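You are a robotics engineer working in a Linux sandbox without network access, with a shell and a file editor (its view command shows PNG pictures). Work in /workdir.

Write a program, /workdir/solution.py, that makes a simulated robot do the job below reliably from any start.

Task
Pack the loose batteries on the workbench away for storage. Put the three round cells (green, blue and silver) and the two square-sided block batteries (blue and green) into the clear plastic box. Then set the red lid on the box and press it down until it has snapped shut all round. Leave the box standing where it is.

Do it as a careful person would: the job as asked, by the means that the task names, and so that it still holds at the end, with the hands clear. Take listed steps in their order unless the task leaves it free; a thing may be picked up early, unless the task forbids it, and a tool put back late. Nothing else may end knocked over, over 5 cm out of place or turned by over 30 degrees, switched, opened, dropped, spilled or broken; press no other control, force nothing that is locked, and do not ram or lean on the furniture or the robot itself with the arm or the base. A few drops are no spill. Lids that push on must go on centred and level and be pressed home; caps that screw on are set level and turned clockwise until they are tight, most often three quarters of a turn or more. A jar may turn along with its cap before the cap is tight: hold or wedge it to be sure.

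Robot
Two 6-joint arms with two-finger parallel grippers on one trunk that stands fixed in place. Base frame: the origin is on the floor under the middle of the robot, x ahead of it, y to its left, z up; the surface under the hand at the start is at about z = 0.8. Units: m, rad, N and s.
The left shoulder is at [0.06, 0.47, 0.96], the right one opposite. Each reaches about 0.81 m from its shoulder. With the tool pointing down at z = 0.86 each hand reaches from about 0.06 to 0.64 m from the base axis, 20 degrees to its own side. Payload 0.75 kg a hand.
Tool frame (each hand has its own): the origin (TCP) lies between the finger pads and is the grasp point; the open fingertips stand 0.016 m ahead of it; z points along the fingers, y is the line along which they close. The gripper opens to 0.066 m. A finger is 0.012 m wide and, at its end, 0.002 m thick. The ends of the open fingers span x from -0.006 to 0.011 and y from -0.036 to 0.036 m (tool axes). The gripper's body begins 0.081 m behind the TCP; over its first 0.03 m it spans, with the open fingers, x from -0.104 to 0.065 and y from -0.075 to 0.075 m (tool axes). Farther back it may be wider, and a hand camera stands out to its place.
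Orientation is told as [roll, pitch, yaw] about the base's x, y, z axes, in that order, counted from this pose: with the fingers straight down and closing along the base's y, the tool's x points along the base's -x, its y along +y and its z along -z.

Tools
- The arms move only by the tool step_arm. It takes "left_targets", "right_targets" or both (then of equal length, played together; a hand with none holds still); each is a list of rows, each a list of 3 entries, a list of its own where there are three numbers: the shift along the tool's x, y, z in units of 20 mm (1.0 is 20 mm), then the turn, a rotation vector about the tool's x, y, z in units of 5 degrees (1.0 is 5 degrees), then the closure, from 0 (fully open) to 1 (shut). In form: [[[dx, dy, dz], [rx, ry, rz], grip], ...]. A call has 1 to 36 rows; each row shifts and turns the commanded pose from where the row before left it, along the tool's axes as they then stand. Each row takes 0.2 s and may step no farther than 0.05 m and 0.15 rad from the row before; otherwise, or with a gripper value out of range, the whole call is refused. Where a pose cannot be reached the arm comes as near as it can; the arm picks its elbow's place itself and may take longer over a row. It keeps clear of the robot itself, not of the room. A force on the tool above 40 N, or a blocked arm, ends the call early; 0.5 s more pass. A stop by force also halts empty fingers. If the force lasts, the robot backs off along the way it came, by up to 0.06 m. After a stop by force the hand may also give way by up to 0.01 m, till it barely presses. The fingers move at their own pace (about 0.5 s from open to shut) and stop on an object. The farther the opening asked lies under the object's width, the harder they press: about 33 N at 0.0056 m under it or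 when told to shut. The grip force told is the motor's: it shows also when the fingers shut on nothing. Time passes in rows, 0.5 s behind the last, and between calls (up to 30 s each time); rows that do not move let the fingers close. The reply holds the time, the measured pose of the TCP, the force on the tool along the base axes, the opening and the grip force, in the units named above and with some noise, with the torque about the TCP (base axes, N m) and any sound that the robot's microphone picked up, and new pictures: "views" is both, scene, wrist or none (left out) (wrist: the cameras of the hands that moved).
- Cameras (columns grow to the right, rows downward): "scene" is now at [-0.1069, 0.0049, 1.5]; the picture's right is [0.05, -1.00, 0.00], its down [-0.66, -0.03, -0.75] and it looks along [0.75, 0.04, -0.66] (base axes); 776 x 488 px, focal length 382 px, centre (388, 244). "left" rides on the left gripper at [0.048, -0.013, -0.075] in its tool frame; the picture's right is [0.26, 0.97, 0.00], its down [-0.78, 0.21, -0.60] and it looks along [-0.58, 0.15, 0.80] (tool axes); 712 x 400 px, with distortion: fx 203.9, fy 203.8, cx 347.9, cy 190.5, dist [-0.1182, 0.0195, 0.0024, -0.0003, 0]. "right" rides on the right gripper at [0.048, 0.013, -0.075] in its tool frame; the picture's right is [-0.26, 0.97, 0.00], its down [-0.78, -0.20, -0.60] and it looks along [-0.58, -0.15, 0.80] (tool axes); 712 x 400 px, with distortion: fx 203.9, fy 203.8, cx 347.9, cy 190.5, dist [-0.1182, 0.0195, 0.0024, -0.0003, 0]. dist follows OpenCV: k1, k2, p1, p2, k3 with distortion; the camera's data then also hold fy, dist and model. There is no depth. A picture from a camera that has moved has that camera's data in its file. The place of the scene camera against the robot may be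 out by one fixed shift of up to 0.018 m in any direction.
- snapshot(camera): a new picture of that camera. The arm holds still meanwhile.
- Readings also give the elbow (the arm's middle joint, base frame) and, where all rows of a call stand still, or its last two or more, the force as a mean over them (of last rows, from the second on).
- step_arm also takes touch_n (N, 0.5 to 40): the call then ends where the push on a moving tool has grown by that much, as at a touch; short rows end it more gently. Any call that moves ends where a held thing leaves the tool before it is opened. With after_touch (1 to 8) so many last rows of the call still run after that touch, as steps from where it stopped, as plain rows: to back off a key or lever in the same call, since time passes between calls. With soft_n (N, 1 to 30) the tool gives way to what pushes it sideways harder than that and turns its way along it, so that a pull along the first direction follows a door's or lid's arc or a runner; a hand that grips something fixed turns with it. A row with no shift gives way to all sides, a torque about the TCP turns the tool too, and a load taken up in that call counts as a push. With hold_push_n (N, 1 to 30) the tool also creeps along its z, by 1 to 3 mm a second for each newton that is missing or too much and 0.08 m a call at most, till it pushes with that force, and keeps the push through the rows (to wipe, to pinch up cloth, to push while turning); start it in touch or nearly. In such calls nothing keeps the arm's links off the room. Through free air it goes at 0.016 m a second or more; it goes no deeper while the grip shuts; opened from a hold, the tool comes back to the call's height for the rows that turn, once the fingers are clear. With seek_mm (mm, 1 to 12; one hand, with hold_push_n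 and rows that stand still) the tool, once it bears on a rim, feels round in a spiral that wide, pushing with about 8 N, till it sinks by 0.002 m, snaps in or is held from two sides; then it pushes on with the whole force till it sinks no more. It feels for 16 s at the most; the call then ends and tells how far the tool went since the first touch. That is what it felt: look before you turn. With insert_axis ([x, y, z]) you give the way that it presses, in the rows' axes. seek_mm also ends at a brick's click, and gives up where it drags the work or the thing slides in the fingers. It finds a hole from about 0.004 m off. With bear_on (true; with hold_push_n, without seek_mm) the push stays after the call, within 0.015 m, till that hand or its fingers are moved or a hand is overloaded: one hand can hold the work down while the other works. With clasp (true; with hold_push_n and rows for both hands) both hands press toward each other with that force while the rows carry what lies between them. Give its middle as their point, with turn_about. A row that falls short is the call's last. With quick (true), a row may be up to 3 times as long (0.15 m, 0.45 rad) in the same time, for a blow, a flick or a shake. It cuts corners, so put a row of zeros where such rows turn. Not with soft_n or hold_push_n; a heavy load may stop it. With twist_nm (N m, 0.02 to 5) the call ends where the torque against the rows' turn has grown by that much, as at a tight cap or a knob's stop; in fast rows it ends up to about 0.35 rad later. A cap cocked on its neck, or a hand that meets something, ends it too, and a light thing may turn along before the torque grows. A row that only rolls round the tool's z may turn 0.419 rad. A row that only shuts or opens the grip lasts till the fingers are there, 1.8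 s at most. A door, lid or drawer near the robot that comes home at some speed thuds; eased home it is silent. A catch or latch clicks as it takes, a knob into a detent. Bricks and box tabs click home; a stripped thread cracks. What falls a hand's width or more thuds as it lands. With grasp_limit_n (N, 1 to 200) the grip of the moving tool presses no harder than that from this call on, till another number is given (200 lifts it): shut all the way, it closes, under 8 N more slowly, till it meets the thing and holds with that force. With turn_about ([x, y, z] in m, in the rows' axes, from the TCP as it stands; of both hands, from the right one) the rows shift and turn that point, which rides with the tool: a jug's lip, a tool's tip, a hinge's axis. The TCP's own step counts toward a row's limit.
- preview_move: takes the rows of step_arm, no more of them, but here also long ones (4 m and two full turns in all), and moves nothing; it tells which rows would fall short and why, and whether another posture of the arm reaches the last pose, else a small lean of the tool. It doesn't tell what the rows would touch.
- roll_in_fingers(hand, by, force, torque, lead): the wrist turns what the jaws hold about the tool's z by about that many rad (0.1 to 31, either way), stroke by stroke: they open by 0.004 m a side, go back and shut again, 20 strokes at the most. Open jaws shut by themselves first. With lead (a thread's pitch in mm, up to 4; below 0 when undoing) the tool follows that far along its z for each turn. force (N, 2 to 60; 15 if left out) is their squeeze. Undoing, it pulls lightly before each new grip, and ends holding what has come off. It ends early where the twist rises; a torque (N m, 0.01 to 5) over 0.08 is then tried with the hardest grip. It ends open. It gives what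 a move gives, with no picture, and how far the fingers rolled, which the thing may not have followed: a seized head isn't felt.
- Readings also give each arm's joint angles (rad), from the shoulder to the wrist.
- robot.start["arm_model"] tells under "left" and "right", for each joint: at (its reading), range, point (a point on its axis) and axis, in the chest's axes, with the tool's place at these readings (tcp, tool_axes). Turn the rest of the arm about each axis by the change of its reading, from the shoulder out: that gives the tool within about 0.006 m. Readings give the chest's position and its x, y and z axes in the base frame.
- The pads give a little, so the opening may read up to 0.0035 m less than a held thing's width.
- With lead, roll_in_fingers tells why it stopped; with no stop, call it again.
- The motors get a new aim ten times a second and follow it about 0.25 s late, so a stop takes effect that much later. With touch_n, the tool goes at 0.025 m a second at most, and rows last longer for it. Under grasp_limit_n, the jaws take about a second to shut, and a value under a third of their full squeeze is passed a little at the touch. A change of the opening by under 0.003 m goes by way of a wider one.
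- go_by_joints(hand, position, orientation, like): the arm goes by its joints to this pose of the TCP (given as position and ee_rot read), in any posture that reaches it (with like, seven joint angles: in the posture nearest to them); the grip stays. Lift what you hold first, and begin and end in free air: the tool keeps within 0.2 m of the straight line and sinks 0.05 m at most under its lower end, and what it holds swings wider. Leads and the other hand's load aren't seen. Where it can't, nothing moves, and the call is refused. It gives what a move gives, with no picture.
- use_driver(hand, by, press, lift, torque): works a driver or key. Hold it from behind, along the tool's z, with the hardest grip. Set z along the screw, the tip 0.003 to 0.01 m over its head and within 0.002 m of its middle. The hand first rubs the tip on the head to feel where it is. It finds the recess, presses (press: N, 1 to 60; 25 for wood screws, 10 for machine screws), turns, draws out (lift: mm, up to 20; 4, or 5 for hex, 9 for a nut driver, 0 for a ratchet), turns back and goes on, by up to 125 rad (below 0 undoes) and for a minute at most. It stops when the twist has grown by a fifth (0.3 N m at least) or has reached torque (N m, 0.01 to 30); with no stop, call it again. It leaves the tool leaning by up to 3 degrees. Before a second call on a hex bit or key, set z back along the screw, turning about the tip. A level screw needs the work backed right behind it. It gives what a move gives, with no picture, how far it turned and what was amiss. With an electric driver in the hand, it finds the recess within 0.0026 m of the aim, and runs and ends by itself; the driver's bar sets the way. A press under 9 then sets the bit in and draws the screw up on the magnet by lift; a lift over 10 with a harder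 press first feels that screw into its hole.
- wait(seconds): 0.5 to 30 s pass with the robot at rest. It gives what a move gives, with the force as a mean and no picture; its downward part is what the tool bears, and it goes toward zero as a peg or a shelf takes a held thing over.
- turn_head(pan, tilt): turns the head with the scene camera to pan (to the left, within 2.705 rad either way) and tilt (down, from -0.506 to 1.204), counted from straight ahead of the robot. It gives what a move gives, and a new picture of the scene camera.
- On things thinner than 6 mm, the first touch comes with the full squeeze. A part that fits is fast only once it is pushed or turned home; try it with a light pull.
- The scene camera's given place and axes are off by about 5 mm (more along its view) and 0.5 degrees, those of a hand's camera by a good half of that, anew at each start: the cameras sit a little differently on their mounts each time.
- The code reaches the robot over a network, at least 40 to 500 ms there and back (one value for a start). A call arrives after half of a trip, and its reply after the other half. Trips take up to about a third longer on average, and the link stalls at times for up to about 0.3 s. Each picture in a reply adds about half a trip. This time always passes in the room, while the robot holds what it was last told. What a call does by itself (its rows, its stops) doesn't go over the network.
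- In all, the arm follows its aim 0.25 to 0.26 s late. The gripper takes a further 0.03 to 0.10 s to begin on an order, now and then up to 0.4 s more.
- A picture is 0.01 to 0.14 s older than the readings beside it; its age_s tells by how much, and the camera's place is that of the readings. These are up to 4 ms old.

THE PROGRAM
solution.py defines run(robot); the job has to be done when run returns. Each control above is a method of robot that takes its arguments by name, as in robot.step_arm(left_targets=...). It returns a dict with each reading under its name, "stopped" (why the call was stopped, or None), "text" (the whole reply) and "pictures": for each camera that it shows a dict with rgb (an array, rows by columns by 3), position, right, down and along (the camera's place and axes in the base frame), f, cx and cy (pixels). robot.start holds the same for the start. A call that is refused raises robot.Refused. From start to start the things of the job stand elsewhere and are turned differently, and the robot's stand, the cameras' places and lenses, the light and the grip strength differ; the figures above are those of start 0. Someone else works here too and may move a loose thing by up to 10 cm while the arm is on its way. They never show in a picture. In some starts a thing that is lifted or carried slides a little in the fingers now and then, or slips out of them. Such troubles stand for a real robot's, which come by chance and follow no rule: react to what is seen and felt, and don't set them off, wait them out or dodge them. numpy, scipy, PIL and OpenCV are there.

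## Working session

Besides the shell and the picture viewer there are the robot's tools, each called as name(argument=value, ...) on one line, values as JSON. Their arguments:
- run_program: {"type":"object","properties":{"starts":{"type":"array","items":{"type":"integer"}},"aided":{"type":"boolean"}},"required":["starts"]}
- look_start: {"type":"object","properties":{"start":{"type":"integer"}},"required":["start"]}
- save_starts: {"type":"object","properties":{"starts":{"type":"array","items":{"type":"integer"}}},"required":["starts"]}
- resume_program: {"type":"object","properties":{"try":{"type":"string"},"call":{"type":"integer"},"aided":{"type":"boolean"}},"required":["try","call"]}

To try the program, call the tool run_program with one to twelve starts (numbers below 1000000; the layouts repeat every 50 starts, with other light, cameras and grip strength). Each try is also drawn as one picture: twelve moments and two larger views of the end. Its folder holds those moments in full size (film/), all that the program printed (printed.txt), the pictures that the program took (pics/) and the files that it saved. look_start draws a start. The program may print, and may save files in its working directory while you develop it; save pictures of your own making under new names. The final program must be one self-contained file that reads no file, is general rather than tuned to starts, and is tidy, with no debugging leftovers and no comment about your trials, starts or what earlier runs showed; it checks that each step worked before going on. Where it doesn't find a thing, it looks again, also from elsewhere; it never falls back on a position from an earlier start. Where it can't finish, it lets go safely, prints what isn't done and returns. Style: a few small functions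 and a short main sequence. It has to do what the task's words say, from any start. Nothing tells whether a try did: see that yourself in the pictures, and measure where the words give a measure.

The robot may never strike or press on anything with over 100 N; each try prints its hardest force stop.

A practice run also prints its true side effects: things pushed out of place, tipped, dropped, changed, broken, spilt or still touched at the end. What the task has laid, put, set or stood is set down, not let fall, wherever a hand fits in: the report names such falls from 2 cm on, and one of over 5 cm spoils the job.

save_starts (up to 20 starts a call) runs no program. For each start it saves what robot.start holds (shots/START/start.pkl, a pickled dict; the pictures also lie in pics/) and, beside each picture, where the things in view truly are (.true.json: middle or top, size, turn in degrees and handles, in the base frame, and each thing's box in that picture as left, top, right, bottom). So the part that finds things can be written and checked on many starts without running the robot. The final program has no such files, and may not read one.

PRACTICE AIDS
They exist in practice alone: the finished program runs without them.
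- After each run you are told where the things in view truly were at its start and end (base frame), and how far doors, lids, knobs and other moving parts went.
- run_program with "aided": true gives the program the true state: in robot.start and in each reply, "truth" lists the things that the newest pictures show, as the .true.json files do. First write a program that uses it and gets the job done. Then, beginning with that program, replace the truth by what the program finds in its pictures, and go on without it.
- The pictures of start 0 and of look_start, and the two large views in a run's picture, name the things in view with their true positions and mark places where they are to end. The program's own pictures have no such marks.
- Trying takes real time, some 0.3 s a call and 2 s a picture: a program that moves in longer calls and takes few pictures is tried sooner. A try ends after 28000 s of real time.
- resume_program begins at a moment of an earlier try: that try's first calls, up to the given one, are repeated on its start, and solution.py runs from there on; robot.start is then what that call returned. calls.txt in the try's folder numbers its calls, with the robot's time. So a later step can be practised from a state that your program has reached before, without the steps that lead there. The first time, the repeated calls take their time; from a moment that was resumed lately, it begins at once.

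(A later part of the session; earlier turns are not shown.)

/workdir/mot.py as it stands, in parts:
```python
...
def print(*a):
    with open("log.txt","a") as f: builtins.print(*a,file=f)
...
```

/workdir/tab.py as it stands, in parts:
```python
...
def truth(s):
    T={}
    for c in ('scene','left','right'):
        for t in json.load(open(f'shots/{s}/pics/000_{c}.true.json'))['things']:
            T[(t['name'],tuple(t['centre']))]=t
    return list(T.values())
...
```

```bash
cd /workdir && cat src/5_rig.py src/6_find.py src/7_pack.py; cat solution.py rec.py off.py ed.py t6.py
```

```text
class Rig:
    """The robot, and what it knows of the things."""

    def __init__(self, robot):
        self.robot = robot
        self.arms = self.left, self.right = Arm(self, "left"), Arm(self, "right")
        self.box, self.lid, self.dish = Box("clear"), Lid("red"), Dish("steel")
        self.batteries = [Cell("silver"), Cell("blue"), Cell("green"), Block("blue"), Block("green")]
        self.things = [self.lid, self.dish, self.box, *self.batteries]
        self.snaps = 0
        self.take(robot.start, reset=True)

    def take(self, reply, reset=False):
        for arm in self.arms:
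            arm.read(reply, reset or "commanded pose is now" in reply["text"])
        self.snaps += reply["text"].count("snap")
        for arm in self.arms:
            if arm.held and arm.width < 0.006:
                lost, arm.held = arm.held, None
                raise Trouble(f"the {lost.name} slipped out of the fingers")
        if reply.get("stopped"):
            raise Trouble(reply["stopped"])

    def look(self, eye):
        self.take(self.robot.wait(seconds=0.5))
        picture = self.robot.snapshot(camera=eye.name)["pictures"][eye.name]
        return View(eye, picture, self.left.blinds(eye) + self.right.blinds(eye))

    def other(self, arm):
        return self.right if arm is self.left else self.left

    def clearance(self, points, arm, without=None):
        """How far each cloud of points keeps from the bench, the robot's foot, the other hand and the things."""
        other = carried(inv(self.other(arm).tool()), points)
        gaps = [points[..., 2] - TABLE + 0.006,
                outside(points[..., 0] - 0.19, points[..., 2] - 0.84),
                outside(norm(other[..., :2], axis=-1) - np.clip(0.04 - other[..., 2], 0, 0.12), other[..., 2] - 0.02)]
        gaps += [t.distance(points) for t in self.things if t.pose is not None and t is not without]
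        return np.min(gaps, axis=(0, -1))


def viewpoints(arm, target, distance, count):
    """Postures, as unlike as can be, from which the hand's camera looks down at a point."""
    toward = target - arm.shoulder
    turn, lean, roll = grid(range(-90, 91, 30), (10, 25, 40, 55), range(-120, 121, 30)).T * DEG
    tools = aim(np.arctan2(toward[1], toward[0]) + turn, lean, roll + turn)
    sight = tools[:, :3, :3] @ unit(Z - 0.3 * X)
    tools[:, :3, 3] = target - distance * sight - (tools @ arm.mount)[:, :3, 3]
    postures = arm.joints(tools)
    postures = postures[reachable(postures) & (sight[:, 2] < -0.7) & (arm.clearance(tools) > 0.05)
                        & (abs(postures[:, 3]) < 1.3) & (postures[:, 4] > 0.5)]
    chosen = [min(postures, key=lambda q: norm(q[3:] - [0, 1.3, 0]))] if len(postures) else []
    while 0 < len(chosen) < count:
        chosen.append(max(postures, key=lambda q: norm((q - chosen) * [3, 2, 2, 1, 1.5, 0.6], axis=1).min()))
    return chosen


# ---------------------------------------------------------------- finding things

WORK_AREA = np.array([0.38, 0, TABLE])
SURE = 0.25


def locate(views, thing, near=None, reach=0.02):
    """Update a thing's pose if it shows near a point, or else near where it was."""
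    score, found = match(views, thing, thing.pose[:3, 3] if near is None else near, reach)
    if score > SURE:
        thing.pose = found
        fit(views, [thing], reaches=(3, 2, 2))
    return score > SURE


def calibrate(rig):
    """Look at the things from many sides, and fit their poses together with the errors of the arms and the head."""
    overview = rig.look(rig.head)
    views, eyes = [overview], [rig.head, *rig.arms]
    marks = [thing for thing in rig.things if thing.colour in CHANNELS and thing.pose is not None]
    for arm in rig.arms[::-1]:
        own = []
        for q in sorted(viewpoints(arm, rig.box.pose[:3, 3] + [0.04, 0.04 * arm.side - 0.03, -0.02], 0.27, 7), key=lambda q: q[5]):
            arm.travel(q)
            own.append(rig.look(arm))
        arm.park()
        fit_mount(arm, own)
        guess_errors(arm, own, marks)
        views += own
    fit(views, marks, eyes, reaches=(10, 8, 6, 4, 3, 2))
    for thing in [rig.box, *rig.batteries]:
        locate(views[::4], thing, reach=0.03)
    fit(views, [rig.box, *marks], eyes, reaches=(3, 2, 2, 2, 2))


def survey(rig):
    for arm in rig.arms:
        arm.park()
    rig.robot.turn_head(pan=0, tilt=0.7)
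    rig.robot.wait(seconds=1)
    rig.head = Head(rig.robot.snapshot(camera="scene")["pictures"]["scene"])
    view = rig.look(rig.head)
    for thing in (rig.lid, rig.box):
        locate([view], thing, WORK_AREA, 0.35)
    for battery in rig.batteries:
        locate([view], battery, rig.box.pose[:3, 3], 0.29)
    calibrate(rig)
    rig.dish.pose = pose([*rig.lid.pose[:2, 3], TABLE + rig.dish.h])


# ---------------------------------------------------------------- the batteries

def raised(T, height):
    return pose(Z * height) @ T


def strain(q):
    """Cost of postures: infinite out of reach, and growing as the arm stretches or its wrist straightens."""
    cost = 2 * ramp(q[..., 2], 1.2, 0.8) ** 2 + ramp(abs(q[..., 4]), 0.6, 0.2) + ramp(abs(q[..., 5]), 2.6, 3)
    return np.where(reachable(q), cost, np.inf)


def squeeze(clearance, wanted):
    """Cost of having less room than wanted."""
    return (np.maximum(wanted - clearance, 0) / (2.5 * MM)) ** 2


def grasps(battery):
    """Tool poses that hold a battery across a level axis, its width in each, and their costs."""
    middle, axes = battery.pose[:3, 3], battery.pose[:3, :3].T
    tilts = (-12, 0, 12) if isinstance(battery, Cell) else (0,)
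    level = [k for k in (0, 1) if abs(axes[k, 2]) < 0.5]
    k, sense, lean, tilt = grid(level, (1, -1), range(-56, 57, 8), tilts).T
    across, lean, tilt = axes[k.astype(int)] * sense[:, None], lean * DEG, tilt * DEG
    height = np.maximum(middle[2] - 4.5 * MM + (middle[2] > TABLE + 0.015) * 8 * MM, TABLE + 1.5 * MM + 5 * MM * abs(np.sin(lean)))
    tools = (pose(middle * [1, 1, 0] + np.outer(height, Z)) @ spin(Z, np.arctan2(-across[:, 0], across[:, 1]))
             @ spin(X, tilt) @ aim(0, lean) @ pose(-TIP))
    return tools, 2 * np.where(k, battery.b, battery.a), (lean / 0.6) ** 2 + (tilt / 0.15) ** 2


def berths(rig, battery):
    """Poses for a battery just over the floor of the box, and their costs: cells go to one end, blocks to the other."""
    box, cell = rig.box, isinstance(battery, Cell)
    x, y, yaw, roll = (grid(range(-52, 53, 2), (0,), (80, 90, 100, 260, 270, 280), (-24, -12, 0, 12, 24)) if cell else
                       grid(range(-56, 57, 4), range(-18, 19, 6), range(0, 360, 30), (0,))).T
    lengthwise = battery.pose[:3, 2 if abs(battery.pose[2, 2]) < 0.5 else 0]
    stance = spin(Z, -np.arctan2(lengthwise[1], lengthwise[0])) @ pose(-battery.pose[:3, 3]) @ battery.pose
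    height = battery.pose[2, 3] - box.pose[2, 3] + 5 * MM
    poses = box.pose @ pose(np.c_[x, y, 0 * x] * MM + Z * height) @ spin(Z, yaw * DEG) @ stance @ spin(Z, roll * DEG)
    body = np.vstack([battery.ring(z)[::3] for z in np.linspace(-battery.h, battery.h, 7)])
    room = np.min([t.distance(carried(poses, body)) for t in (box, *rig.batteries) if t is not battery], axis=(0, 2))
    far_end = np.sign(box.pose[:3, 0] @ (box.pose[:3, 3] - rig.left.shoulder))
    costs = squeeze(room, 5 * MM) + (roll / 30) ** 2 + (-0.12 if cell else 0.05) * far_end * x - 0.03 * abs(y)
    keep = room > min(MM, room.max() - 2 * MM)
    return poses[keep], costs[keep] - costs[keep].min()


def plan_packing(rig, battery):
    """The best arm, grasp and width for a battery, and the tool's pose for setting it down in the box."""
    tools, widths, grasp_costs = grasps(battery)
    places, place_costs = berths(rig, battery)
    options = []
    for arm in rig.arms:
        q = arm.joints(tools)
        costs = grasp_costs + strain(q) + 0.1 * strain(arm.joints(raised(tools, 0.08))) + 0.1 * norm(q - arm.q, axis=1)
        options += [(cost + squeeze(arm.clearance(tool, width + 0.018, battery), 6 * MM), arm, tool, width)
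                    for cost, tool, width in zip(costs, tools, widths) if cost < np.inf]
    best, plan = 60, None
    for cost, arm, tool, width in sorted(options, key=lambda option: option[0]):
        ends = places @ inv(battery.pose) @ tool
        costs = cost + place_costs + strain(arm.joints(ends)) + 0.1 * strain(arm.joints(raised(ends, 0.075)))
        for batch in np.array_split(np.argsort(costs), 1 + len(costs) // 60):
            if costs[batch[0]] >= best:
                break
            totals = costs[batch] + squeeze(arm.clearance(ends[batch], width + 0.005, battery), 5 * MM)
            if totals.min() < best:
                best, plan = totals.min(), (arm, tool, width, ends[batch[totals.argmin()]])
    if plan is None:
        raise Trouble(f"no way to take the {battery.name} to the box")
    return plan


def approach(rig, battery):
    """Bring a hand over a battery, looking and planning anew until it lies under that hand."""
    for looks in range(5):
        arm, grasp, width, place = plan_packing(rig, battery)
        if looks and norm(gap(arm.tool(), raised(grasp, 0.05)) * [1, 1, 1, 0.03, 0.03, 0.03]) < 0.015:
            return arm, grasp, width, place
        rig.other(arm).park()
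        arm.opening = OPEN
        arm.travel(arm.joints(raised(grasp, 0.05)))
        if not locate([rig.look(arm), rig.look(rig.head)], battery):
            raise Trouble(f"the {battery.name} is not where it was")
    raise Trouble(f"the {battery.name} does not lie still")


def pack(rig, battery):
    """Take a battery and set it down in the box."""
    arm, grasp, width, place = approach(rig, battery)
    berth = inv(rig.box.pose) @ place
    arm.opening = width + 0.018
    arm.settle(raised(grasp, 0.025), 2 * MM)
    arm.settle(grasp, 2 * MM, free=False)
    arm.seize(battery, width)
    arm.move(raised(grasp, 0.03))
    arm.travel(arm.joints(raised(place, 0.075)))
    if not locate([rig.look(arm), rig.look(rig.head)], rig.box):
        raise Trouble("the box is not where it was")
    place = rig.box.pose @ berth
    arm.settle(raised(place, 0.065), 2.5 * MM)
    arm.move(raised(place, 0.015))
    arm.settle(place, 2 * MM, free=False)
    arm.release(width + 0.005)
    arm.move(raised(place, 0.075), free=False)


import sys
sys.path.insert(0,'/workdir')
import sol
from rec import *
def run(robot):
    rec=Rec(robot);watch(sol,rec);rig=sol.Rig(rec)
    sol.survey(rig)
    for b in rig.batteries:
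        log('==',b.name)
        try: sol.pack(rig,b)
        except sol.Trouble as e: log('TROUBLE',e);print(e);return
        a=min(rig.arms,key=lambda a:abs(a.tool()[1,3]));a.opening=sol.OPEN
        a.travel(sol.viewpoints(a,rig.box.pose[:3,3],0.2,1)[0]);V=[rig.look(a)];rig.look(rig.head)
        for t in rig.batteries:
            if rig.box.holds(t): sol.locate(V,t,rig.box.pose[:3,3],0.07)
        inbox(rec)
"""Development wrapper: logs every call, reading, picture and truth."""
import pickle,builtins,traceback,time,numpy as np
np.set_printoptions(precision=4,suppress=True,linewidth=200)
def log(*a):
    with open('log.txt','a') as f: builtins.print(*a,file=f)
class Rec:
    def __init__(s,robot):
        s.robot=robot;s.start=robot.start;s.Refused=robot.Refused;s.n=0;s.np=0;s.last={k:v for k,v in robot.start.items() if k!='pictures'};s.T={};s.truth(robot.start);s.f=open('log.pkl','wb')
    def truth(s,r):
        for t in r.get('truth') or []:
            n=t['name']
            if 'block' in n:
                c=[k for k in s.T if 'block' in k];d=[np.linalg.norm(np.subtract(s.T[k]['centre'],t['centre'])) for k in c]
                n=c[int(np.argmin(d))] if len(c)==2 or (c and d[0]<0.01) else 'block%d'%len(c)
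            s.T[n]=t
    def __getattr__(s,name):
        def call(**k):
            r=getattr(s.robot,name)(**k);s.n+=1;s.truth(r)
            if 'left_position' in r: s.last={a:v for a,v in r.items() if a!='pictures'}
            extra=[l for l in r.get('text','').split('\n') if l and not l.startswith(('time','left_','right_','chest','head','left joints','right joints'))]
            if name=='step_arm' and (extra or r.get('stopped')): log('  !',s.n,name,r.get('stopped'),extra)
            for c,p in (r.get('pictures') or {}).items():
                pickle.dump(dict(cam=c,pic=p,r=s.last,T=dict(s.T),n=s.n),s.f);s.f.flush();s.np+=1
            return r
        return call
def load(path):
    out=[]
    with open(path,'rb') as f:
        while True:
            try: out.append(pickle.load(f))
            except EOFError: return out
def watch(sol,rec):
    old=sol.Arm.follow
    def follow(self,path,free=True,pause=1,**k):
        q0=self.q.copy();L=self.learnt.copy()
        try: old(self,path,free,pause,**k)
        finally:
            e=sol.gap(self.tool(path[-1]),self.tool())
            log('    mv',rec.n,self.name[0],self.tool()[:3,3],'e',(e[:3]*1e3).round(1),np.degrees(e[3:]).round(1),'q',self.q.round(2),'F',rec.last[self.name+'_contact_force'],'w',self.width,'t',rec.last['time'])
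            if free:
                with open('band.txt','a') as f: builtins.print(self.side,*path[-1],*((path[-1]-[q0,*path][-2])*len(path)),*(self.q-path[-1]),*L.ravel(),len(path),file=f)
    sol.Arm.follow=follow
    oldl=sol.locate;oldm=sol.match
    def match(views,thing,near,reach):
        s,p=oldm(views,thing,near,reach);rec.score=s;return s,p
    def locate(views,thing,*a,**k):
        t0=time.time();ok=oldl(views,thing,*a,**k)
        log('  loc',rec.n,'pic',rec.np-1,thing.name,ok,'%.2f'%rec.score,describe(sol,rec,thing),['%d/%d'%tuple(v.support(thing)) for v in views] if thing.pose is not None else '','%.1fs'%(time.time()-t0));return ok
    sol.locate=locate;sol.match=match
def true_thing(rec,t):
    n={'Lid':'lid','Box':'clear spares box','Dish':'steel parts dish','Cell':t.colour+' rechargeable cell'}.get(type(t).__name__)
    c=[v for k,v in rec.T.items() if (k==n if n else 'block' in k)]
    return min(c,key=lambda v:np.linalg.norm(v['centre']-t.pose[:3,3])) if c else None
def describe(sol,rec,t):
    if t.pose is None: return 'none'
    cell=isinstance(t,sol.Cell);v=t.pose[:3,2*cell];y=np.degrees(np.arctan2(v[1],v[0]))+90*cell;tr=true_thing(rec,t)
    s='%s yaw %.1f tilt %.1f'%(t.pose[:3,3].round(4),y,np.degrees(np.arccos(np.clip(t.pose[2,2],-1,1))))
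    return s+(' ERR %s %.1f tt %s'%(((t.pose[:3,3]-tr['centre'])*1e3).round(1),(y-tr.get('yaw',0)+90)%180-90,tr.get('tilt')) if tr else '')
def inbox(rec):
    if 'clear spares box' not in rec.T: return
    b=rec.T['clear spares box'];a=np.radians(b['yaw']);R=np.array([[np.cos(a),np.sin(a),0],[-np.sin(a),np.cos(a),0],[0,0,1]])
    log('## box',b['centre'],b['yaw'],b.get('tilt'),*[(k[:6],(R@np.subtract(t['centre'],[*b['centre'][:2],.8])*1e3).round().astype(int).tolist(),int((t.get('yaw',0)-b['yaw']+90)%180-90),t.get('tilt')) for k,t in rec.T.items() if 'cell' in k or 'block' in k or k=='lid'])
from sol import *
import sol,sys,glob,time
from rec import load
np.set_printoptions(precision=2,suppress=True,linewidth=200)
class Fake:
    def __init__(s,r): s.start=r
def true_of(T,rig):
    bl=sorted([t for k,t in T.items() if 'block' in k],key=lambda t:-t['centre'][1])
    return dict(zip([rig.lid,rig.box,*rig.batteries],[T['lid'],T['clear spares box'],T['silver rechargeable cell'],T['blue rechargeable cell'],T['green rechargeable cell'],*bl]))
def yaw(t):
    v=t.pose[:3,2] if isinstance(t,Cell) else t.pose[:3,0]
    return np.degrees(np.arctan2(v[1],v[0]))+(90 if isinstance(t,Cell) else 0)
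def err(t,tr): return np.r_[(t.pose[:3,3]-tr['centre'])*1e3,(yaw(t)-tr['yaw']+90)%180-90].round(1)
def view_of(rig,l):
    for a in rig.arms: a.read(l['r'],True)
    if l['cam']=='scene' and getattr(rig,'head',None) is None: rig.head=Head(l['pic'])
    e=rig.head if l['cam']=='scene' else getattr(rig,l['cam'])
    return View(e,l['pic'],rig.left.blinds(e)+rig.right.blinds(e))
def draw(v,things,k=2):
    im=cv2.resize(np.clip(v.rgb[...,::-1]*200*(.6+.4*v.free[...,None]),0,255).astype(np.uint8),None,fx=k,fy=k,interpolation=cv2.INTER_CUBIC)
    for t in things:
        if t.pose is None: continue
        F=inv(v.eye.mount) if isinstance(t,Fingers) else inv(v.camera())@t.pose;P,n,o,g=v.edges(t,F,2)
        for u,gg in zip(v.pixels(P,F),g&(abs(o)<1.2)): cv2.circle(im,tuple(np.round((u+.5)*k-.5).astype(int)),1,(0,255,255) if gg else (255,0,255),-1)
    return im
def sub(f,a,b):
    import glob
    f=glob.glob(f'/workdir/src/{f}_*.py')[0] if isinstance(f,int) else f
    s=open(f).read();assert s.count(a)==1,(f,a,s.count(a));open(f,'w').write(s.replace(a,b))
from off import *
from tab import truth
R0=load('runs/017_start1/log.pkl')[0]['r']
def world(s):
    rig=Rig(Fake(R0));T={}
    for t in truth(s): T[t['name']+(str(t['centre']) if 'block' in t['name'] else '')]=t
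    for t,tr in true_of(T,rig).items():
        t.pose=pose([*tr['centre'][:2],0])@spin(Z,(tr['yaw']-90*isinstance(t,Cell))*DEG)@t.stances()[0]
    rig.dish.pose=pose([*rig.lid.pose[:2,3],.821]);return rig
if __name__=='__main__':
  for s in range(20):
    rig=world(s);out=[];t0=time.time()
    for b in rig.batteries:
        try: a,g,w,e=plan_packing(rig,b)
        except Trouble: out.append('FAIL');continue
        c=[a.clearance(g,w+.018,b),a.clearance(e,w+.005,b)];b.pose=raised(e@inv(g)@b.pose,-.003);p=(inv(rig.box.pose)@b.pose)[:2,3]*1e3
        out.append('%s L%d (%d,%d) c%d,%d q%.1f,%.1f'%(a.name[0],np.degrees(np.arccos(-g[2,2])),*p.round(),c[0]*1e3,c[1]*1e3,a.joints(g)[2],a.joints(e)[2]))
    print(s,'|'.join(out),'%.0fs'%(time.time()-t0))
```

View /workdir/start0/pics/000_scene.png

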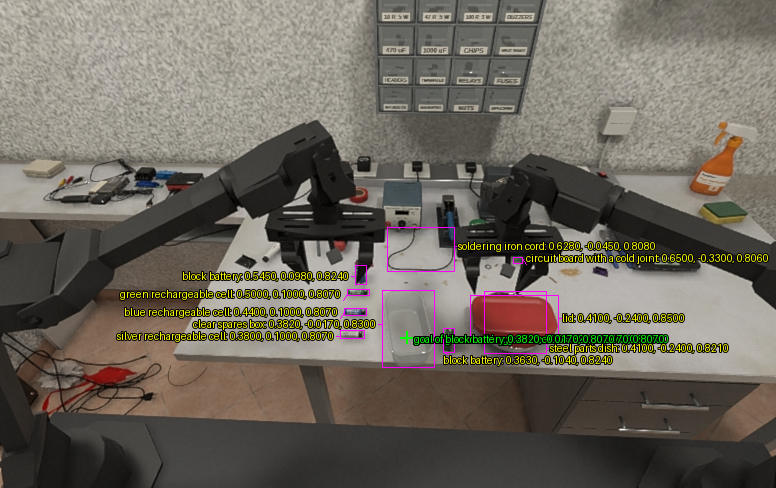

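```bash
cd /workdir && cat x_place.py x_tol.py x_press.py; cat mot.py; ls runs; cat tab.py mont.py crop.py
```

```text
import sys
sys.path.insert(0,'/workdir')
from mot import *
def run(robot):
    G=Rig(robot);a=G.arms['right'];l=G.arms['left']
    l.line([0.3,0.47,1.07],R_DOWN,step=0.02)
    G.take(robot.turn_head(pan=-0.1,tilt=0.9));G.n+=1
    bx=G.T['clear spares box'];c=np.array(bx['centre']);psi=D(bx['yaw'])
    t=G.T['lid'];side={0:1,1:1,2:-1,4:-1}[G.start];az=D(90+35*side);e=rim_point(t['centre'],D(t['yaw']),az)+[0,0,.842]
    R=aim(az,D(90-20),D(90*side));up=R[:,1]*np.sign(R[2,1])
    p=e+up*0.0095+R[:,2]*(0.007-0.015)-R[:,0]*0.0035
    a.grip(1-0.034/0.066)
    a.jump(p+[0,0,0.1]-R[:,2]*0.03,R)
    a.line(p-R[:,2]*0.03);a.settle(2);G.snap('right')
    a.line(p,step=0.008);a.settle();G.snap('right');G.tell('lid','dish')
    a.grip(1,grasp_limit_n=8);G.snap('right');G.tell('lid','dish')
    a.line(p+[0,0,0.09],aim(az,D(90-10),D(90*side)),step=0.008);a.grip(1,grasp_limit_n=200,hold=3);G.snap('right');G.tell('lid','dish')
    if G.r['right_width']<0.008: return
    l.swing(c+[0.0,0.13,0.09],aim(D(-65),D(55),0));G.snap('left')
    lp,lR=lidpose(G.T['lid'],az);p,R=a.pose();hp,hR=lR.T@(p-lp),lR.T@R
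    turn=wrap(psi-D(G.T['lid']['yaw'])+az-D(60))-az+D(60);az2=az+turn;print('turn',np.degrees(turn))
    R2=rv(np.array([-np.sin(az2),np.cos(az2),0])*D(3))@rz(D(G.T['lid']['yaw'])+turn)
    for z in(0.93,0.89,0.88,0.875,0.87,0.866):
        a.line(np.r_[c[:2],z]+R2@hp,R2@hR,step=0.01)
        if z>0.878: a.settle()
        G.snap('left');G.snap('right');G.tell('lid','spares')
    a.grip(1-0.024/0.066);G.snap('left');G.snap('right');G.tell('lid','spares')
    p,R=a.pose();a.line(p-R[:,2]*0.03,step=0.004);G.snap('left');G.snap('right');G.tell('lid','spares')
    a.line(p-R[:,2]*0.05+[0,0,0.1]);G.snap('scene')
import sys
sys.path.insert(0,'/workdir')
from mot import *
import mot
def run(robot):
    G=Rig(robot);a=G.arms['right'];l=G.arms['left'];side=-1
    a.jump(*a.pose());G.snap('scene')
    def rel(tag):
        b,t=G.T['clear spares box'],G.T['lid'];y=D(b['yaw'])+np.pi
        print('##',tag,(rz(-y)@np.subtract(t['centre'],b['centre'])*1e3).round(1),t['yaw']-b['yaw'],t['tilt'],t['foot_top_z'],'box',b['centre'],b['yaw'],b['tilt'],G.r['right_width'])
    for dx,dy,dw in((0,3,0),(0,-3,0),(3,0,0),(-3,0,0),(6,0,0),(0,0,3),(0,0,-3),(0,6,0),(0,-6,0),(-6,0,0)):
        bx=G.T['clear spares box'];psi=D(bx['yaw']);c=np.array(bx['centre'])+rz(psi+np.pi)@[dx/1e3,dy/1e3,0]
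        p,R=a.pose();az=np.arctan2(R[1,2],R[0,2])
        lp,lR=lidpose(G.T['lid'],az);hp,hR=lR.T@(p-lp),lR.T@R
        R2=rz(psi+D(dw))@rv([0,-D(3),0])
        for z in(0.89,0.878,0.866):
            a.line(np.r_[c[:2],z]+R2@hp,R2@hR,step=0.004,learn=z>0.87)
            if z==0.878: a.settle();G.snap('left');rel('hover %s'%((dx,dy,dw),))
        G.snap('left');rel('  down')
        a.grip(1-0.024/0.066)
        p,R=a.pose();a.line(p-R[:,2]*0.025,step=0.004);G.snap('left');rel('  free')
        t=G.T['lid'];az=D(t['yaw']+180-35);e=rim_point(t['centre'],D(t['yaw']),az)+[0,0,t['centre'][2]-.0085]
        R=aim(az,D(90-15),D(90*side));up=R[:,1]*np.sign(R[2,1])
        p=e+up*0.009+R[:,2]*(0.006-0.015)-R[:,0]*0.0035
        a.line(p-R[:,2]*0.025,R,g=1-0.036/0.066);a.settle(2);a.line(p,step=0.006);a.settle(1.5,3)
        a.grip(1,grasp_limit_n=8,hold=8);a.line(p+[0,0,0.035],aim(az,D(90-10),D(90*side)),step=0.005);a.grip(1,grasp_limit_n=200,hold=3);G.snap('left');rel('  again')
        if G.r['right_width']<0.008: return
import sys
sys.path.insert(0,'/workdir')
from mot import *
def run(robot):
    G=Rig(robot);a=G.arms['right'];l=G.arms['left']
    G.snap('scene');t=G.T['lid'];c=np.array(t['centre']);Y=rz(D(t['yaw']))
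    l.line(l.pose()[0]+[0,0.02,0.0])
    a.grip(1)
    R=aim(D(55),D(20),0);a.jump(c+[0,-0.03,0.08],R)
    for x,y in((0,0),(.065,0),(-.065,0)):
        p=c+Y@[x,y,0.009]-R@[.0035,0,.015]
        a.line(p+[0,0,0.015],R);a.settle(2)
        for dz in(0.002,-.004,-.010,-.016,-.022,-.028,-.034,-0.04):
            q=a.solve(p+[0,0,dz],R,a.q);a.tp=p;r=a.play([q],learn=False);a.say('dz%g'%dz)
            if dz in(-.01,-.022,-.04) or r['stopped']: G.snap('left');G.tell('lid')
            if r['stopped']: break
        for dz in (-0.02,0): 
            if not r['stopped']: a.play([a.solve(p+[0,0,dz],R,a.q)],learn=False)
        a.line(p+[0,0,0.02],R);G.snap('left');G.tell('lid','spares')
import numpy as np,pickle,builtins,os
from kin import *
np.set_printoptions(precision=4,suppress=True,linewidth=200)
def print(*a):
    with open("log.txt","a") as f: builtins.print(*a,file=f)
D=np.radians
CAL={(0,'right'):((-3.15,-0.56,-1.26),(-0.28,-0.05,-0.12,0.86,-0.69,-4.58)),(0,'left'):((2.38,-0.64,1.72),(0.07,0.38,-0.14,-0.41,0.89,3.26)),
(1,'right'):((-2.13,3.15,-1.66),(1.65,0.07,-0.08,-4.78,-0.85,2.18)),(1,'left'):((5.17,0.83,1.25),(-0.4,-0.03,0.25,1.26,1.27,-2.24)),
(2,'right'):((10.07,-1.36,1.09),(0.23,0.09,0.38,-0.46,2.61,-0.13)),(2,'left'):((-1.86,-3.46,-1.45),(0.91,0.31,-0.57,-3.21,0.01,-2.48)),
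(4,'right'):((-2.27,1.53,-0.61),(0.53,0.27,-0.4,-1.72,-0.13,-3.44)),(4,'left'):((-4.55,0.61,-0.19),(-0.49,0.23,-0.66,1.7,-0.59,2.21))}
UP=np.array([-2,-4,-3,-2,-3,-2])/1e3
DN=np.array([2,22,3,2,3,2])/1e3
S0=pickle.load(open('/workdir/shots/0/start.pkl','rb'))
class Rig:
    def __init__(s,robot):
        s.robot=robot;s.start=int(os.getcwd().split('start')[-1].split('_')[0]);s.r=robot.start;s.T={};s.LOG=[];s.n=0
        s.arms={h:Arm(s,h) for h in('left','right')};s.take(robot.start,True)
    def take(s,r,reset=False):
        s.r=r
        for a in s.arms.values(): a.take(r,reset or 'commanded pose is now' in r['text'])
        s.truth(r)
    def truth(s,r):
        for t in r.get('truth') or []:
            n=t['name']
            if 'block' in n:
                c=[k for k in s.T if 'block' in k];d=[np.linalg.norm(np.subtract(s.T[k]['centre'],t['centre'])) for k in c]
                n=c[int(np.argmin(d))] if len(c)==2 or (c and d[0]<0.01) else 'block%d'%len(c)
            s.T[n]=t
    def tell(s,*names):
        for k,t in s.T.items():
            if any(n in k for n in names): print('    T',k,t['centre'],t.get('yaw'),t.get('tilt'),t.get('foot_top_z'),{a:b for a,b in t.items() if a not in('name','centre','yaw','tilt','foot_top_z','size','box')} or '')
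    def snap(s,cam,tag=''):
        o=s.robot.snapshot(camera=cam);s.truth(o);s.n+=1
        s.LOG.append(dict(cam=cam,pic=o['pictures'][cam],r={k:v for k,v in s.r.items() if k!='pictures'},truth=o.get('truth'),tag=tag))
        pickle.dump(s.LOG,open('log.pkl','wb'));print('  snap',s.n,cam,tag)
class Arm:
    def __init__(s,rig,h):
        s.rig=rig;s.h=h;s.learned=np.zeros((2,6));s.chain=Chain(rig.robot.start if 'arm_model' in rig.robot.start else S0,h)
        b,d=CAL.get((rig.start,h),(np.zeros(3),np.zeros(6)));s.b=np.array(b)/1e3;s.d=D(d)
        r=rig.r;s.g=1. if r[h+'_grip_force']>3 else float(np.clip(1-r[h+'_width']/0.066,0,1))
    def take(s,r,reset):
        p,R=read_pose(r,s.h);q=q6(r,s.h);pp,RR,J,_=s.chain.fk(q,True);W=np.r_[1,1,1,.2,.2,.2];J=J*W[:,None]
        s.q=q+np.linalg.solve(J.T@J+0.03**2*np.eye(6),J.T@(W*np.r_[p-pp,lg(R@RR.T)]))
        if reset: s.cp,s.cR,s.cq=p,R,s.q.copy()
        if not hasattr(s,'tp'): s.tp,s.tR=s.pose()
    def pose(s,q=None):
        p,R=s.chain.fk((s.q if q is None else q)+s.d);return p+s.b,R
    def solve(s,p,R,seed):
        q,ok=s.chain.ik(np.array(p)-s.b,R,seed+s.d)
        if not ok: raise RuntimeError('IK FAIL %s'%p)
        return q-s.d
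    def band(s,q):
        reach=.3*(np.sin(q[1]+.2)+np.sin(q[1]+q[2]))
        return np.array([[-3,-5,-5,-2.5,-3.5,-2.5],[3,10+52*reach,7,2.5,3.5,2.5]])/1e3+s.learned
    def play(s,Q,g=None,hold=0,learn=True,**k):
        s.g=s.g if g is None else g;rows=[];last=q0=s.q;d=np.zeros(6)
        for q in Q:
            d=np.clip((q-last)*len(Q)/np.array([2,1.5,3,5,5,8])*1e3,-1,1);d*=np.abs(d);last=q;B=s.band(q)
            s.cq=q-B.mean(0)+d*(B[1]-B[0])/2;p,R=s.chain.fk(s.cq)
            rows.append([(s.cR.T@(p-s.cp)/0.02).tolist(),(np.degrees(lg(s.cR.T@R))/5).tolist(),float(s.g)]);s.cp,s.cR=p,R
        rows+=[[[0,0,0],[0,0,0],float(s.g)]]*hold
        for i in range(0,len(rows),36):
            r=s.rig.robot.step_arm(**{s.h+'_targets':rows[i:i+36]},**k);s.rig.n+=1;s.rig.take(r)
            if r['stopped']: return r
        if len(Q) and learn:
            s.learned+=np.array([d>.9,d<-.9])*np.array([.4,.7,.4,.3,.3,.3])*np.clip(s.q-q,-.01,.01)
            s.learned=np.clip(s.learned,-.012,.012)
            with open('band.txt','a') as f: builtins.print(s.h,*q,*d,*(s.q-s.cq),*(q-q0),file=f)
        return r
    def grip(s,g,**k):
        s.play([s.q],g,hold=k.pop('hold',1),**k);s.say('grip')
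    def line(s,p,R=None,g=None,step=0.02,say=True,**k):
        p0,R0=s.pose();R=s.tR if R is None else R;p=np.array(p,float);w=lg(R@R0.T);s.tp,s.tR=p,R
        n=max(1,int(np.ceil(max(np.linalg.norm(p-p0)/step,np.linalg.norm(w)/0.1))));Q=[];q=s.q
        for t in np.arange(1,n+1)/n: q=s.solve(p0+(p-p0)*t,rv(w*t)@R0,q);Q.append(q)
        r=s.play(Q,g,**k)
        if say: s.say('line')
        return r
    def seed(s,p,R):
        Q=[q*([-1,1,1,-1,1,-1] if s.h=='left' else 1)-s.d for q in ik2(s.chain.pt[1],np.array(p)-s.b,R)]
        Q=[q for q in Q if (q>s.chain.rng[:,0]).all() and (q<s.chain.rng[:,1]).all()]
        return min(Q,key=lambda q:np.linalg.norm(q-s.q)+0.5*abs(q[3])+0.3*abs(q[5]))
    def jump(s,p,R,q=None):
        q=s.seed(p,R) if q is None else s.solve(p,R,np.array(q));s.tp,s.tR=np.array(p,float),R;pp,RR=s.chain.fk(q)
        r=s.rig.robot.go_by_joints(hand=s.h,position=pp.tolist(),orientation=Rot.from_matrix(RR@R_DOWN.T).as_euler('xyz').tolist(),like=[q[0],q[1],0,*q[2:]])
        s.rig.n+=1;s.rig.take(r);s.cp,s.cR,s.cq=pp,RR,q;s.say('jump');print('   wanted q',q.round(2))
    def swing(s,p,R,g=None,q=None):
        q=s.seed(p,R) if q is None else s.solve(p,R,np.array(q));s.tp,s.tR=np.array(p,float),R;n=1
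        while True:
            Q=[s.q+(q-s.q)*t for t in np.arange(n+1)/n];P=[s.chain.fk(x) for x in Q]
            if all(np.linalg.norm(a[0]-b[0])<0.03 and np.linalg.norm(lg(a[1].T@b[1]))<0.1 for a,b in zip(P,P[1:])) and np.abs(q-s.q).max()/n<0.12: break
            n+=2
        s.play(Q[1:],g);s.say('swing');print('   wanted q',q.round(2))
    def err(s):
        p,R=s.pose();return (p-s.tp)*1e3,np.degrees(lg(R@s.tR.T))
    def settle(s,tol=1.2,n=6):
        h=[]
        for i in range(n):
            e,w=s.err();h.append(e.round(1).tolist())
            if np.linalg.norm(e)<tol and np.linalg.norm(w)<1.2: break
            s.line(s.tp,s.tR,say=False)
        s.say('settle%d'%i);print('      ',h)
    def say(s,tag=''):
        p,R=s.pose();r=s.rig.r;h=s.h;e,w=s.err()
        extra=[l for l in r['text'].split('\n') if not l.startswith(('time','left_','right_','chest','head','left joints','right joints'))]
        print(s.rig.n,tag,h[0],p,'e',e.round(1),w.round(1),'F',r[h+'_contact_force'],'q',s.q.round(2),'w',r[h+'_width'],r[h+'_grip_force'],r['stopped'] or '',extra or '')
def aim(az,lean,roll=0):
    return rz(az)@rv([0,-lean,0])@R_DOWN@rz(roll)
def rim_point(c,yaw,az):
    """point of the lid outline whose inward normal has azimuth az"""
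    n=rz(-yaw)@-np.array([np.cos(az),np.sin(az),0]);s=np.sign(n.round(3))
    return np.array([c[0],c[1],0])+rz(yaw)@(s*[.0554,.0194,0]+.029*n)

CAMP={'left':np.array([48.11,-12.78,-74.11])/1e3,'right':np.array([48.23,12.72,-74.76])/1e3}
def lidpose(t,az):
    return np.array(t['centre']),rv(np.array([-np.sin(az),np.cos(az),0])*D(t['tilt']))@rz(D(t['yaw']))
def wrap(a,p=np.pi): return (a+p/2)%p-p/2
002_start1
003_start0
004_start0
005_start0
005_start1
005_start2
005_start4
006_start0
006_start4
007_start0
008_start0
008_start1
008_start2
009_start0
009_start1
009_start2
010_start0
010_start1
011_start0
011_start2
012_start2
013_start0
014_start0
015_start2
016_start0
017_start1
017_start11
017_start12
017_start13
017_start14
017_start18
017_start2
017_start3
017_start4
017_start5
017_start6
017_start8
020_start0
020_start1
020_start11
020_start2
import json,sys,glob,pickle
def truth(s):
    T={}
    for c in ('scene','left','right'):
        for t in json.load(open(f'shots/{s}/pics/000_{c}.true.json'))['things']:
            T[(t['name'],tuple(t['centre']))]=t
    return list(T.values())
if __name__=='__main__':
  for s in map(int,sys.argv[1:]):
    d=pickle.load(open(f'shots/{s}/start.pkl','rb'))
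    print('==',s,d['head pan, tilt'],d['pictures']['scene']['position'],d['pictures']['scene']['f'],d['pictures']['left']['f'],d['pictures']['left']['dist'],d['left_position'],d['right_position'])
    for t in truth(s):
        if any(k in t['name'] for k in ('cell','batt','lid','box','dish')):
            print('   ',t['name'][:14].ljust(14),t['centre'],t.get('size'),t.get('yaw'),t.get('tilt'),t.get('foot_top_z'))
import sys,cv2,numpy as np
# mont.py out cols scale files...
o=sys.argv[1];c=int(sys.argv[2]);s=float(sys.argv[3]);ims=[]
for f in sys.argv[4:]:
    im=cv2.imread(f);im=cv2.resize(im,None,fx=s,fy=s,interpolation=cv2.INTER_AREA if s<1 else cv2.INTER_CUBIC)
    cv2.putText(im,f.split('/')[-1][:-4],(4,14),0,0.5,(0,255,255),1);ims.append(im)
H=max(i.shape[0] for i in ims);W=max(i.shape[1] for i in ims);n=-(-len(ims)//c)
M=np.zeros((H*n,W*c,3),np.uint8)
for k,i in enumerate(ims): M[k//c*H:k//c*H+i.shape[0],k%c*W:k%c*W+i.shape[1]]=i
cv2.imwrite(o,M)
import sys,cv2
# crop.py in out x0 y0 x1 y1 scale
i,o=sys.argv[1:3]; x0,y0,x1,y1=map(int,sys.argv[3:7]); s=float(sys.argv[7])
im=cv2.imread(i)[y0:y1,x0:x1]
cv2.imwrite(o,cv2.resize(im,None,fx=s,fy=s,interpolation=cv2.INTER_CUBIC))
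```

```bash
cd /workdir && ls runs/015_start2/pics | head -50; ls runs/011_start2/pics; grep '##' runs/015_start2/log.txt; python3 - <<'E'
from tab import truth
for s in range(20):
    T=truth(s)
    b=[t for t in T if 'spares' in t['name']][0];l=[t for t in T if t['name']=='lid'][0]
    print(s,b['centre'],b['yaw'],l['centre'],l['yaw'],[ (t['name'][:10],t['centre'][:2]) for t in T if not any(k in t['name'] for k in ('cell','batt','lid','spares','steel parts')) and t['centre'][0]<l['centre'][0]+0.26])
E
```

```text
030_scene.json
030_scene.png
040_left.json
040_left.png
042_left.json
042_left.png
046_left.json
046_left.png
057_left.json
057_left.png
061_left.json
061_left.png
064_left.json
064_left.png
067_left.json
067_left.png
078_left.json
078_left.png
000_left.json
000_left.png
000_right.json
000_right.png
000_scene.json
000_scene.png
002_scene.json
002_scene.png
008_right.json
008_right.png
012_right.json
012_right.png
015_right.json
015_right.png
018_right.json
018_right.png
021_left.json
021_left.png
027_left.json
027_left.png
028_right.json
028_right.png
037_left.json
037_left.png
038_right.json
038_right.png
045_left.json
045_left.png
046_right.json
046_right.png
048_left.json
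048_left.png
049_right.json
049_right.png
051_left.json
051_left.png
053_right.json
053_right.png
055_left.json
055_left.png
056_right.json
056_right.png
058_left.json
058_left.png
059_right.json
059_right.png
062_left.json
062_left.png
063_right.json
063_right.png
065_scene.json
065_scene.png
## hover (0, 3, 0) [ 0.6  4.1 45. ] 1.0 4 [0.86, 0.889] box [0.391, 0.014, 0.83] -68.0 0 0.016
##   down [ 0.7  1.9 41. ] 0.0 3 [0.857, 0.884] box [0.391, 0.014, 0.83] -68.0 0 0.016
##   free [ 0.  0. 39.] 1.0 0 [0.861, 0.877] box [0.391, 0.014, 0.83] -68.0 0 0.0239
##   again [ 0.4  0.9 64. ] 1.0 4 [0.879, 0.909] box [0.392, 0.011, 0.83] -67.0 0 0.0156
## hover (0, -3, 0) [ 0.1 -2.2 48. ] 0.0 3 [0.865, 0.89] box [0.393, 0.011, 0.83] -67.0 0 0.0156
##   down [-0.6 -4.1 42. ] -1.0 2 [0.86, 0.884] box [0.393, 0.011, 0.83] -67.0 0 0.0156
##   free [ 0.  -7.6 35. ] 0.0 10 [0.849, 0.882] box [0.393, 0.01, 0.83] -67.0 0 0.0236
##   again [  0.1 -21.9  34. ] 1.0 13 [0.845, 0.884] box [0.393, 0.005, 0.83] -66.0 0 0.0
0 [0.382, -0.017, 0.83] -171.0 [0.41, -0.24, 0.85] -90.0 [('soldering ', [0.628, -0.045]), ('brass wool', [0.66, -0.215]), ('red spare ', [0.6, 0.095]), ('circuit bo', [0.65, -0.33])]
1 [0.291, 0.062, 0.83] 54.0 [0.31, -0.14, 0.85] -90.0 [('red spare ', [0.5, 0.195]), ('soldering ', [0.528, 0.055]), ('brass wool', [0.56, -0.115]), ('marker pen', [0.56, 0.43]), ('black spar', [0.495, 0.505]), ('circuit bo', [0.55, -0.23])]
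2 [0.391, 0.015, 0.83] -68.0 [0.41, -0.19, 0.85] -90.0 [('red spare ', [0.6, 0.145])]
3 [0.28, 0.025, 0.83] 4.0 [0.31, -0.14, 0.85] -90.0 [('soldering ', [0.528, 0.055]), ('brass wool', [0.56, -0.115]), ('red spare ', [0.5, 0.195]), ('circuit bo', [0.55, -0.23])]
4 [0.411, 0.044, 0.83] 154.0 [0.41, -0.14, 0.85] -90.0 [('red spare ', [0.6, 0.195]), ('brass wool', [0.66, -0.115]), ('soldering ', [0.628, 0.055]), ('circuit bo', [0.65, -0.23]), ('marker pen', [0.66, 0.43]), ('black spar', [0.595, 0.505])]
5 [0.317, 0.013, 0.83] -82.0 [0.36, -0.19, 0.85] -90.0 [('large nut', [0.538, -0.14]), ('large wash', [0.553, -0.175]), ('wing nut', [0.558, -0.215]), ('soldering ', [0.578, 0.005]), ('brass wool', [0.61, -0.165]), ('circuit bo', [0.6, -0.28]), ('red spare ', [0.55, 0.145])]
6 [0.37, 0.012, 0.83] -81.0 [0.41, -0.19, 0.85] -90.0 [('red spare ', [0.6, 0.145]), ('soldering ', [0.628, 0.005]), ('brass wool', [0.66, -0.165]), ('black spar', [0.595, 0.455]), ('marker pen', [0.66, 0.38]), ('circuit bo', [0.65, -0.28])]
7 [0.326, -0.036, 0.83] 117.0 [0.36, -0.24, 0.85] -90.0 [('red spare ', [0.55, 0.095]), ('soldering ', [0.578, -0.045]), ('marker pen', [0.61, 0.33]), ('black spar', [0.545, 0.405])]
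8 [0.39, -0.05, 0.83] -90.0 [0.41, -0.24, 0.85] -90.0 [('black spar', [0.595, 0.405])]
9 [0.318, -0.051, 0.83] -89.0 [0.36, -0.24, 0.85] -90.0 [('soldering ', [0.578, -0.045]), ('brass wool', [0.61, -0.215]), ('red spare ', [0.55, 0.095]), ('circuit bo', [0.6, -0.33])]
10 [0.335, -0.028, 0.83] 7.0 [0.36, -0.19, 0.85] -90.0 [('red spare ', [0.55, 0.145]), ('soldering ', [0.578, 0.005]), ('brass wool', [0.61, -0.165])]
11 [0.322, 0.068, 0.83] 90.0 [0.31, -0.14, 0.85] -90.0 [('soldering ', [0.528, 0.055]), ('brass wool', [0.56, -0.115]), ('red spare ', [0.5, 0.195]), ('circuit bo', [0.55, -0.23])]
12 [0.39, 0.0, 0.83] -90.0 [0.41, -0.19, 0.85] -90.0 [('soldering ', [0.628, 0.005]), ('red spare ', [0.6, 0.145])]
13 [0.327, -0.036, 0.83] 109.0 [0.36, -0.24, 0.85] -90.0 [('red spare ', [0.55, 0.095]), ('soldering ', [0.578, -0.045]), ('brass wool', [0.61, -0.215]), ('circuit bo', [0.6, -0.33])]
14 [0.343, 0.093, 0.83] 171.0 [0.36, -0.14, 0.85] -90.0 [('soldering ', [0.578, 0.055]), ('brass wool', [0.61, -0.115]), ('red spare ', [0.55, 0.195]), ('circuit bo', [0.6, -0.23])]
15 [0.337, 0.098, 0.83] -10.0 [0.36, -0.14, 0.85] -90.0 [('red spare ', [0.55, 0.195]), ('soldering ', [0.578, 0.055]), ('brass wool', [0.61, -0.115]), ('marker pen', [0.61, 0.43])]
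16 [0.339, -0.036, 0.83] -175.0 [0.36, -0.19, 0.85] -90.0 [('red spare ', [0.55, 0.145]), ('soldering ', [0.578, 0.005]), ('brass wool', [0.61, -0.165]), ('circuit bo', [0.6, -0.28])]
17 [0.386, -0.037, 0.83] 147.0 [0.41, -0.24, 0.85] -90.0 [('soldering ', [0.628, -0.045]), ('brass wool', [0.66, -0.215]), ('red spare ', [0.6, 0.095]), ('circuit bo', [0.65, -0.33])]
18 [0.287, 0.042, 0.83] -2.0 [0.31, -0.14, 0.85] -90.0 [('red spare ', [0.5, 0.195]), ('soldering ', [0.528, 0.055]), ('brass wool', [0.56, -0.115]), ('marker pen', [0.56, 0.43]), ('circuit bo', [0.55, -0.23])]
19 [0.385, -0.002, 0.83] 35.0 [0.41, -0.19, 0.85] -90.0 [('red spare ', [0.6, 0.145]), ('soldering ', [0.628, 0.005]), ('black spar', [0.595, 0.455]), ('marker pen', [0.66, 0.38])]
```

```bash
cd /workdir && P=runs/011_start2/pics; python3 mont.py v/a.png 2 1 $P/012_right.png $P/018_right.png $P/037_left.png $P/038_right.png $P/058_left.png $P/063_right.png
```

```text
(no output)
```

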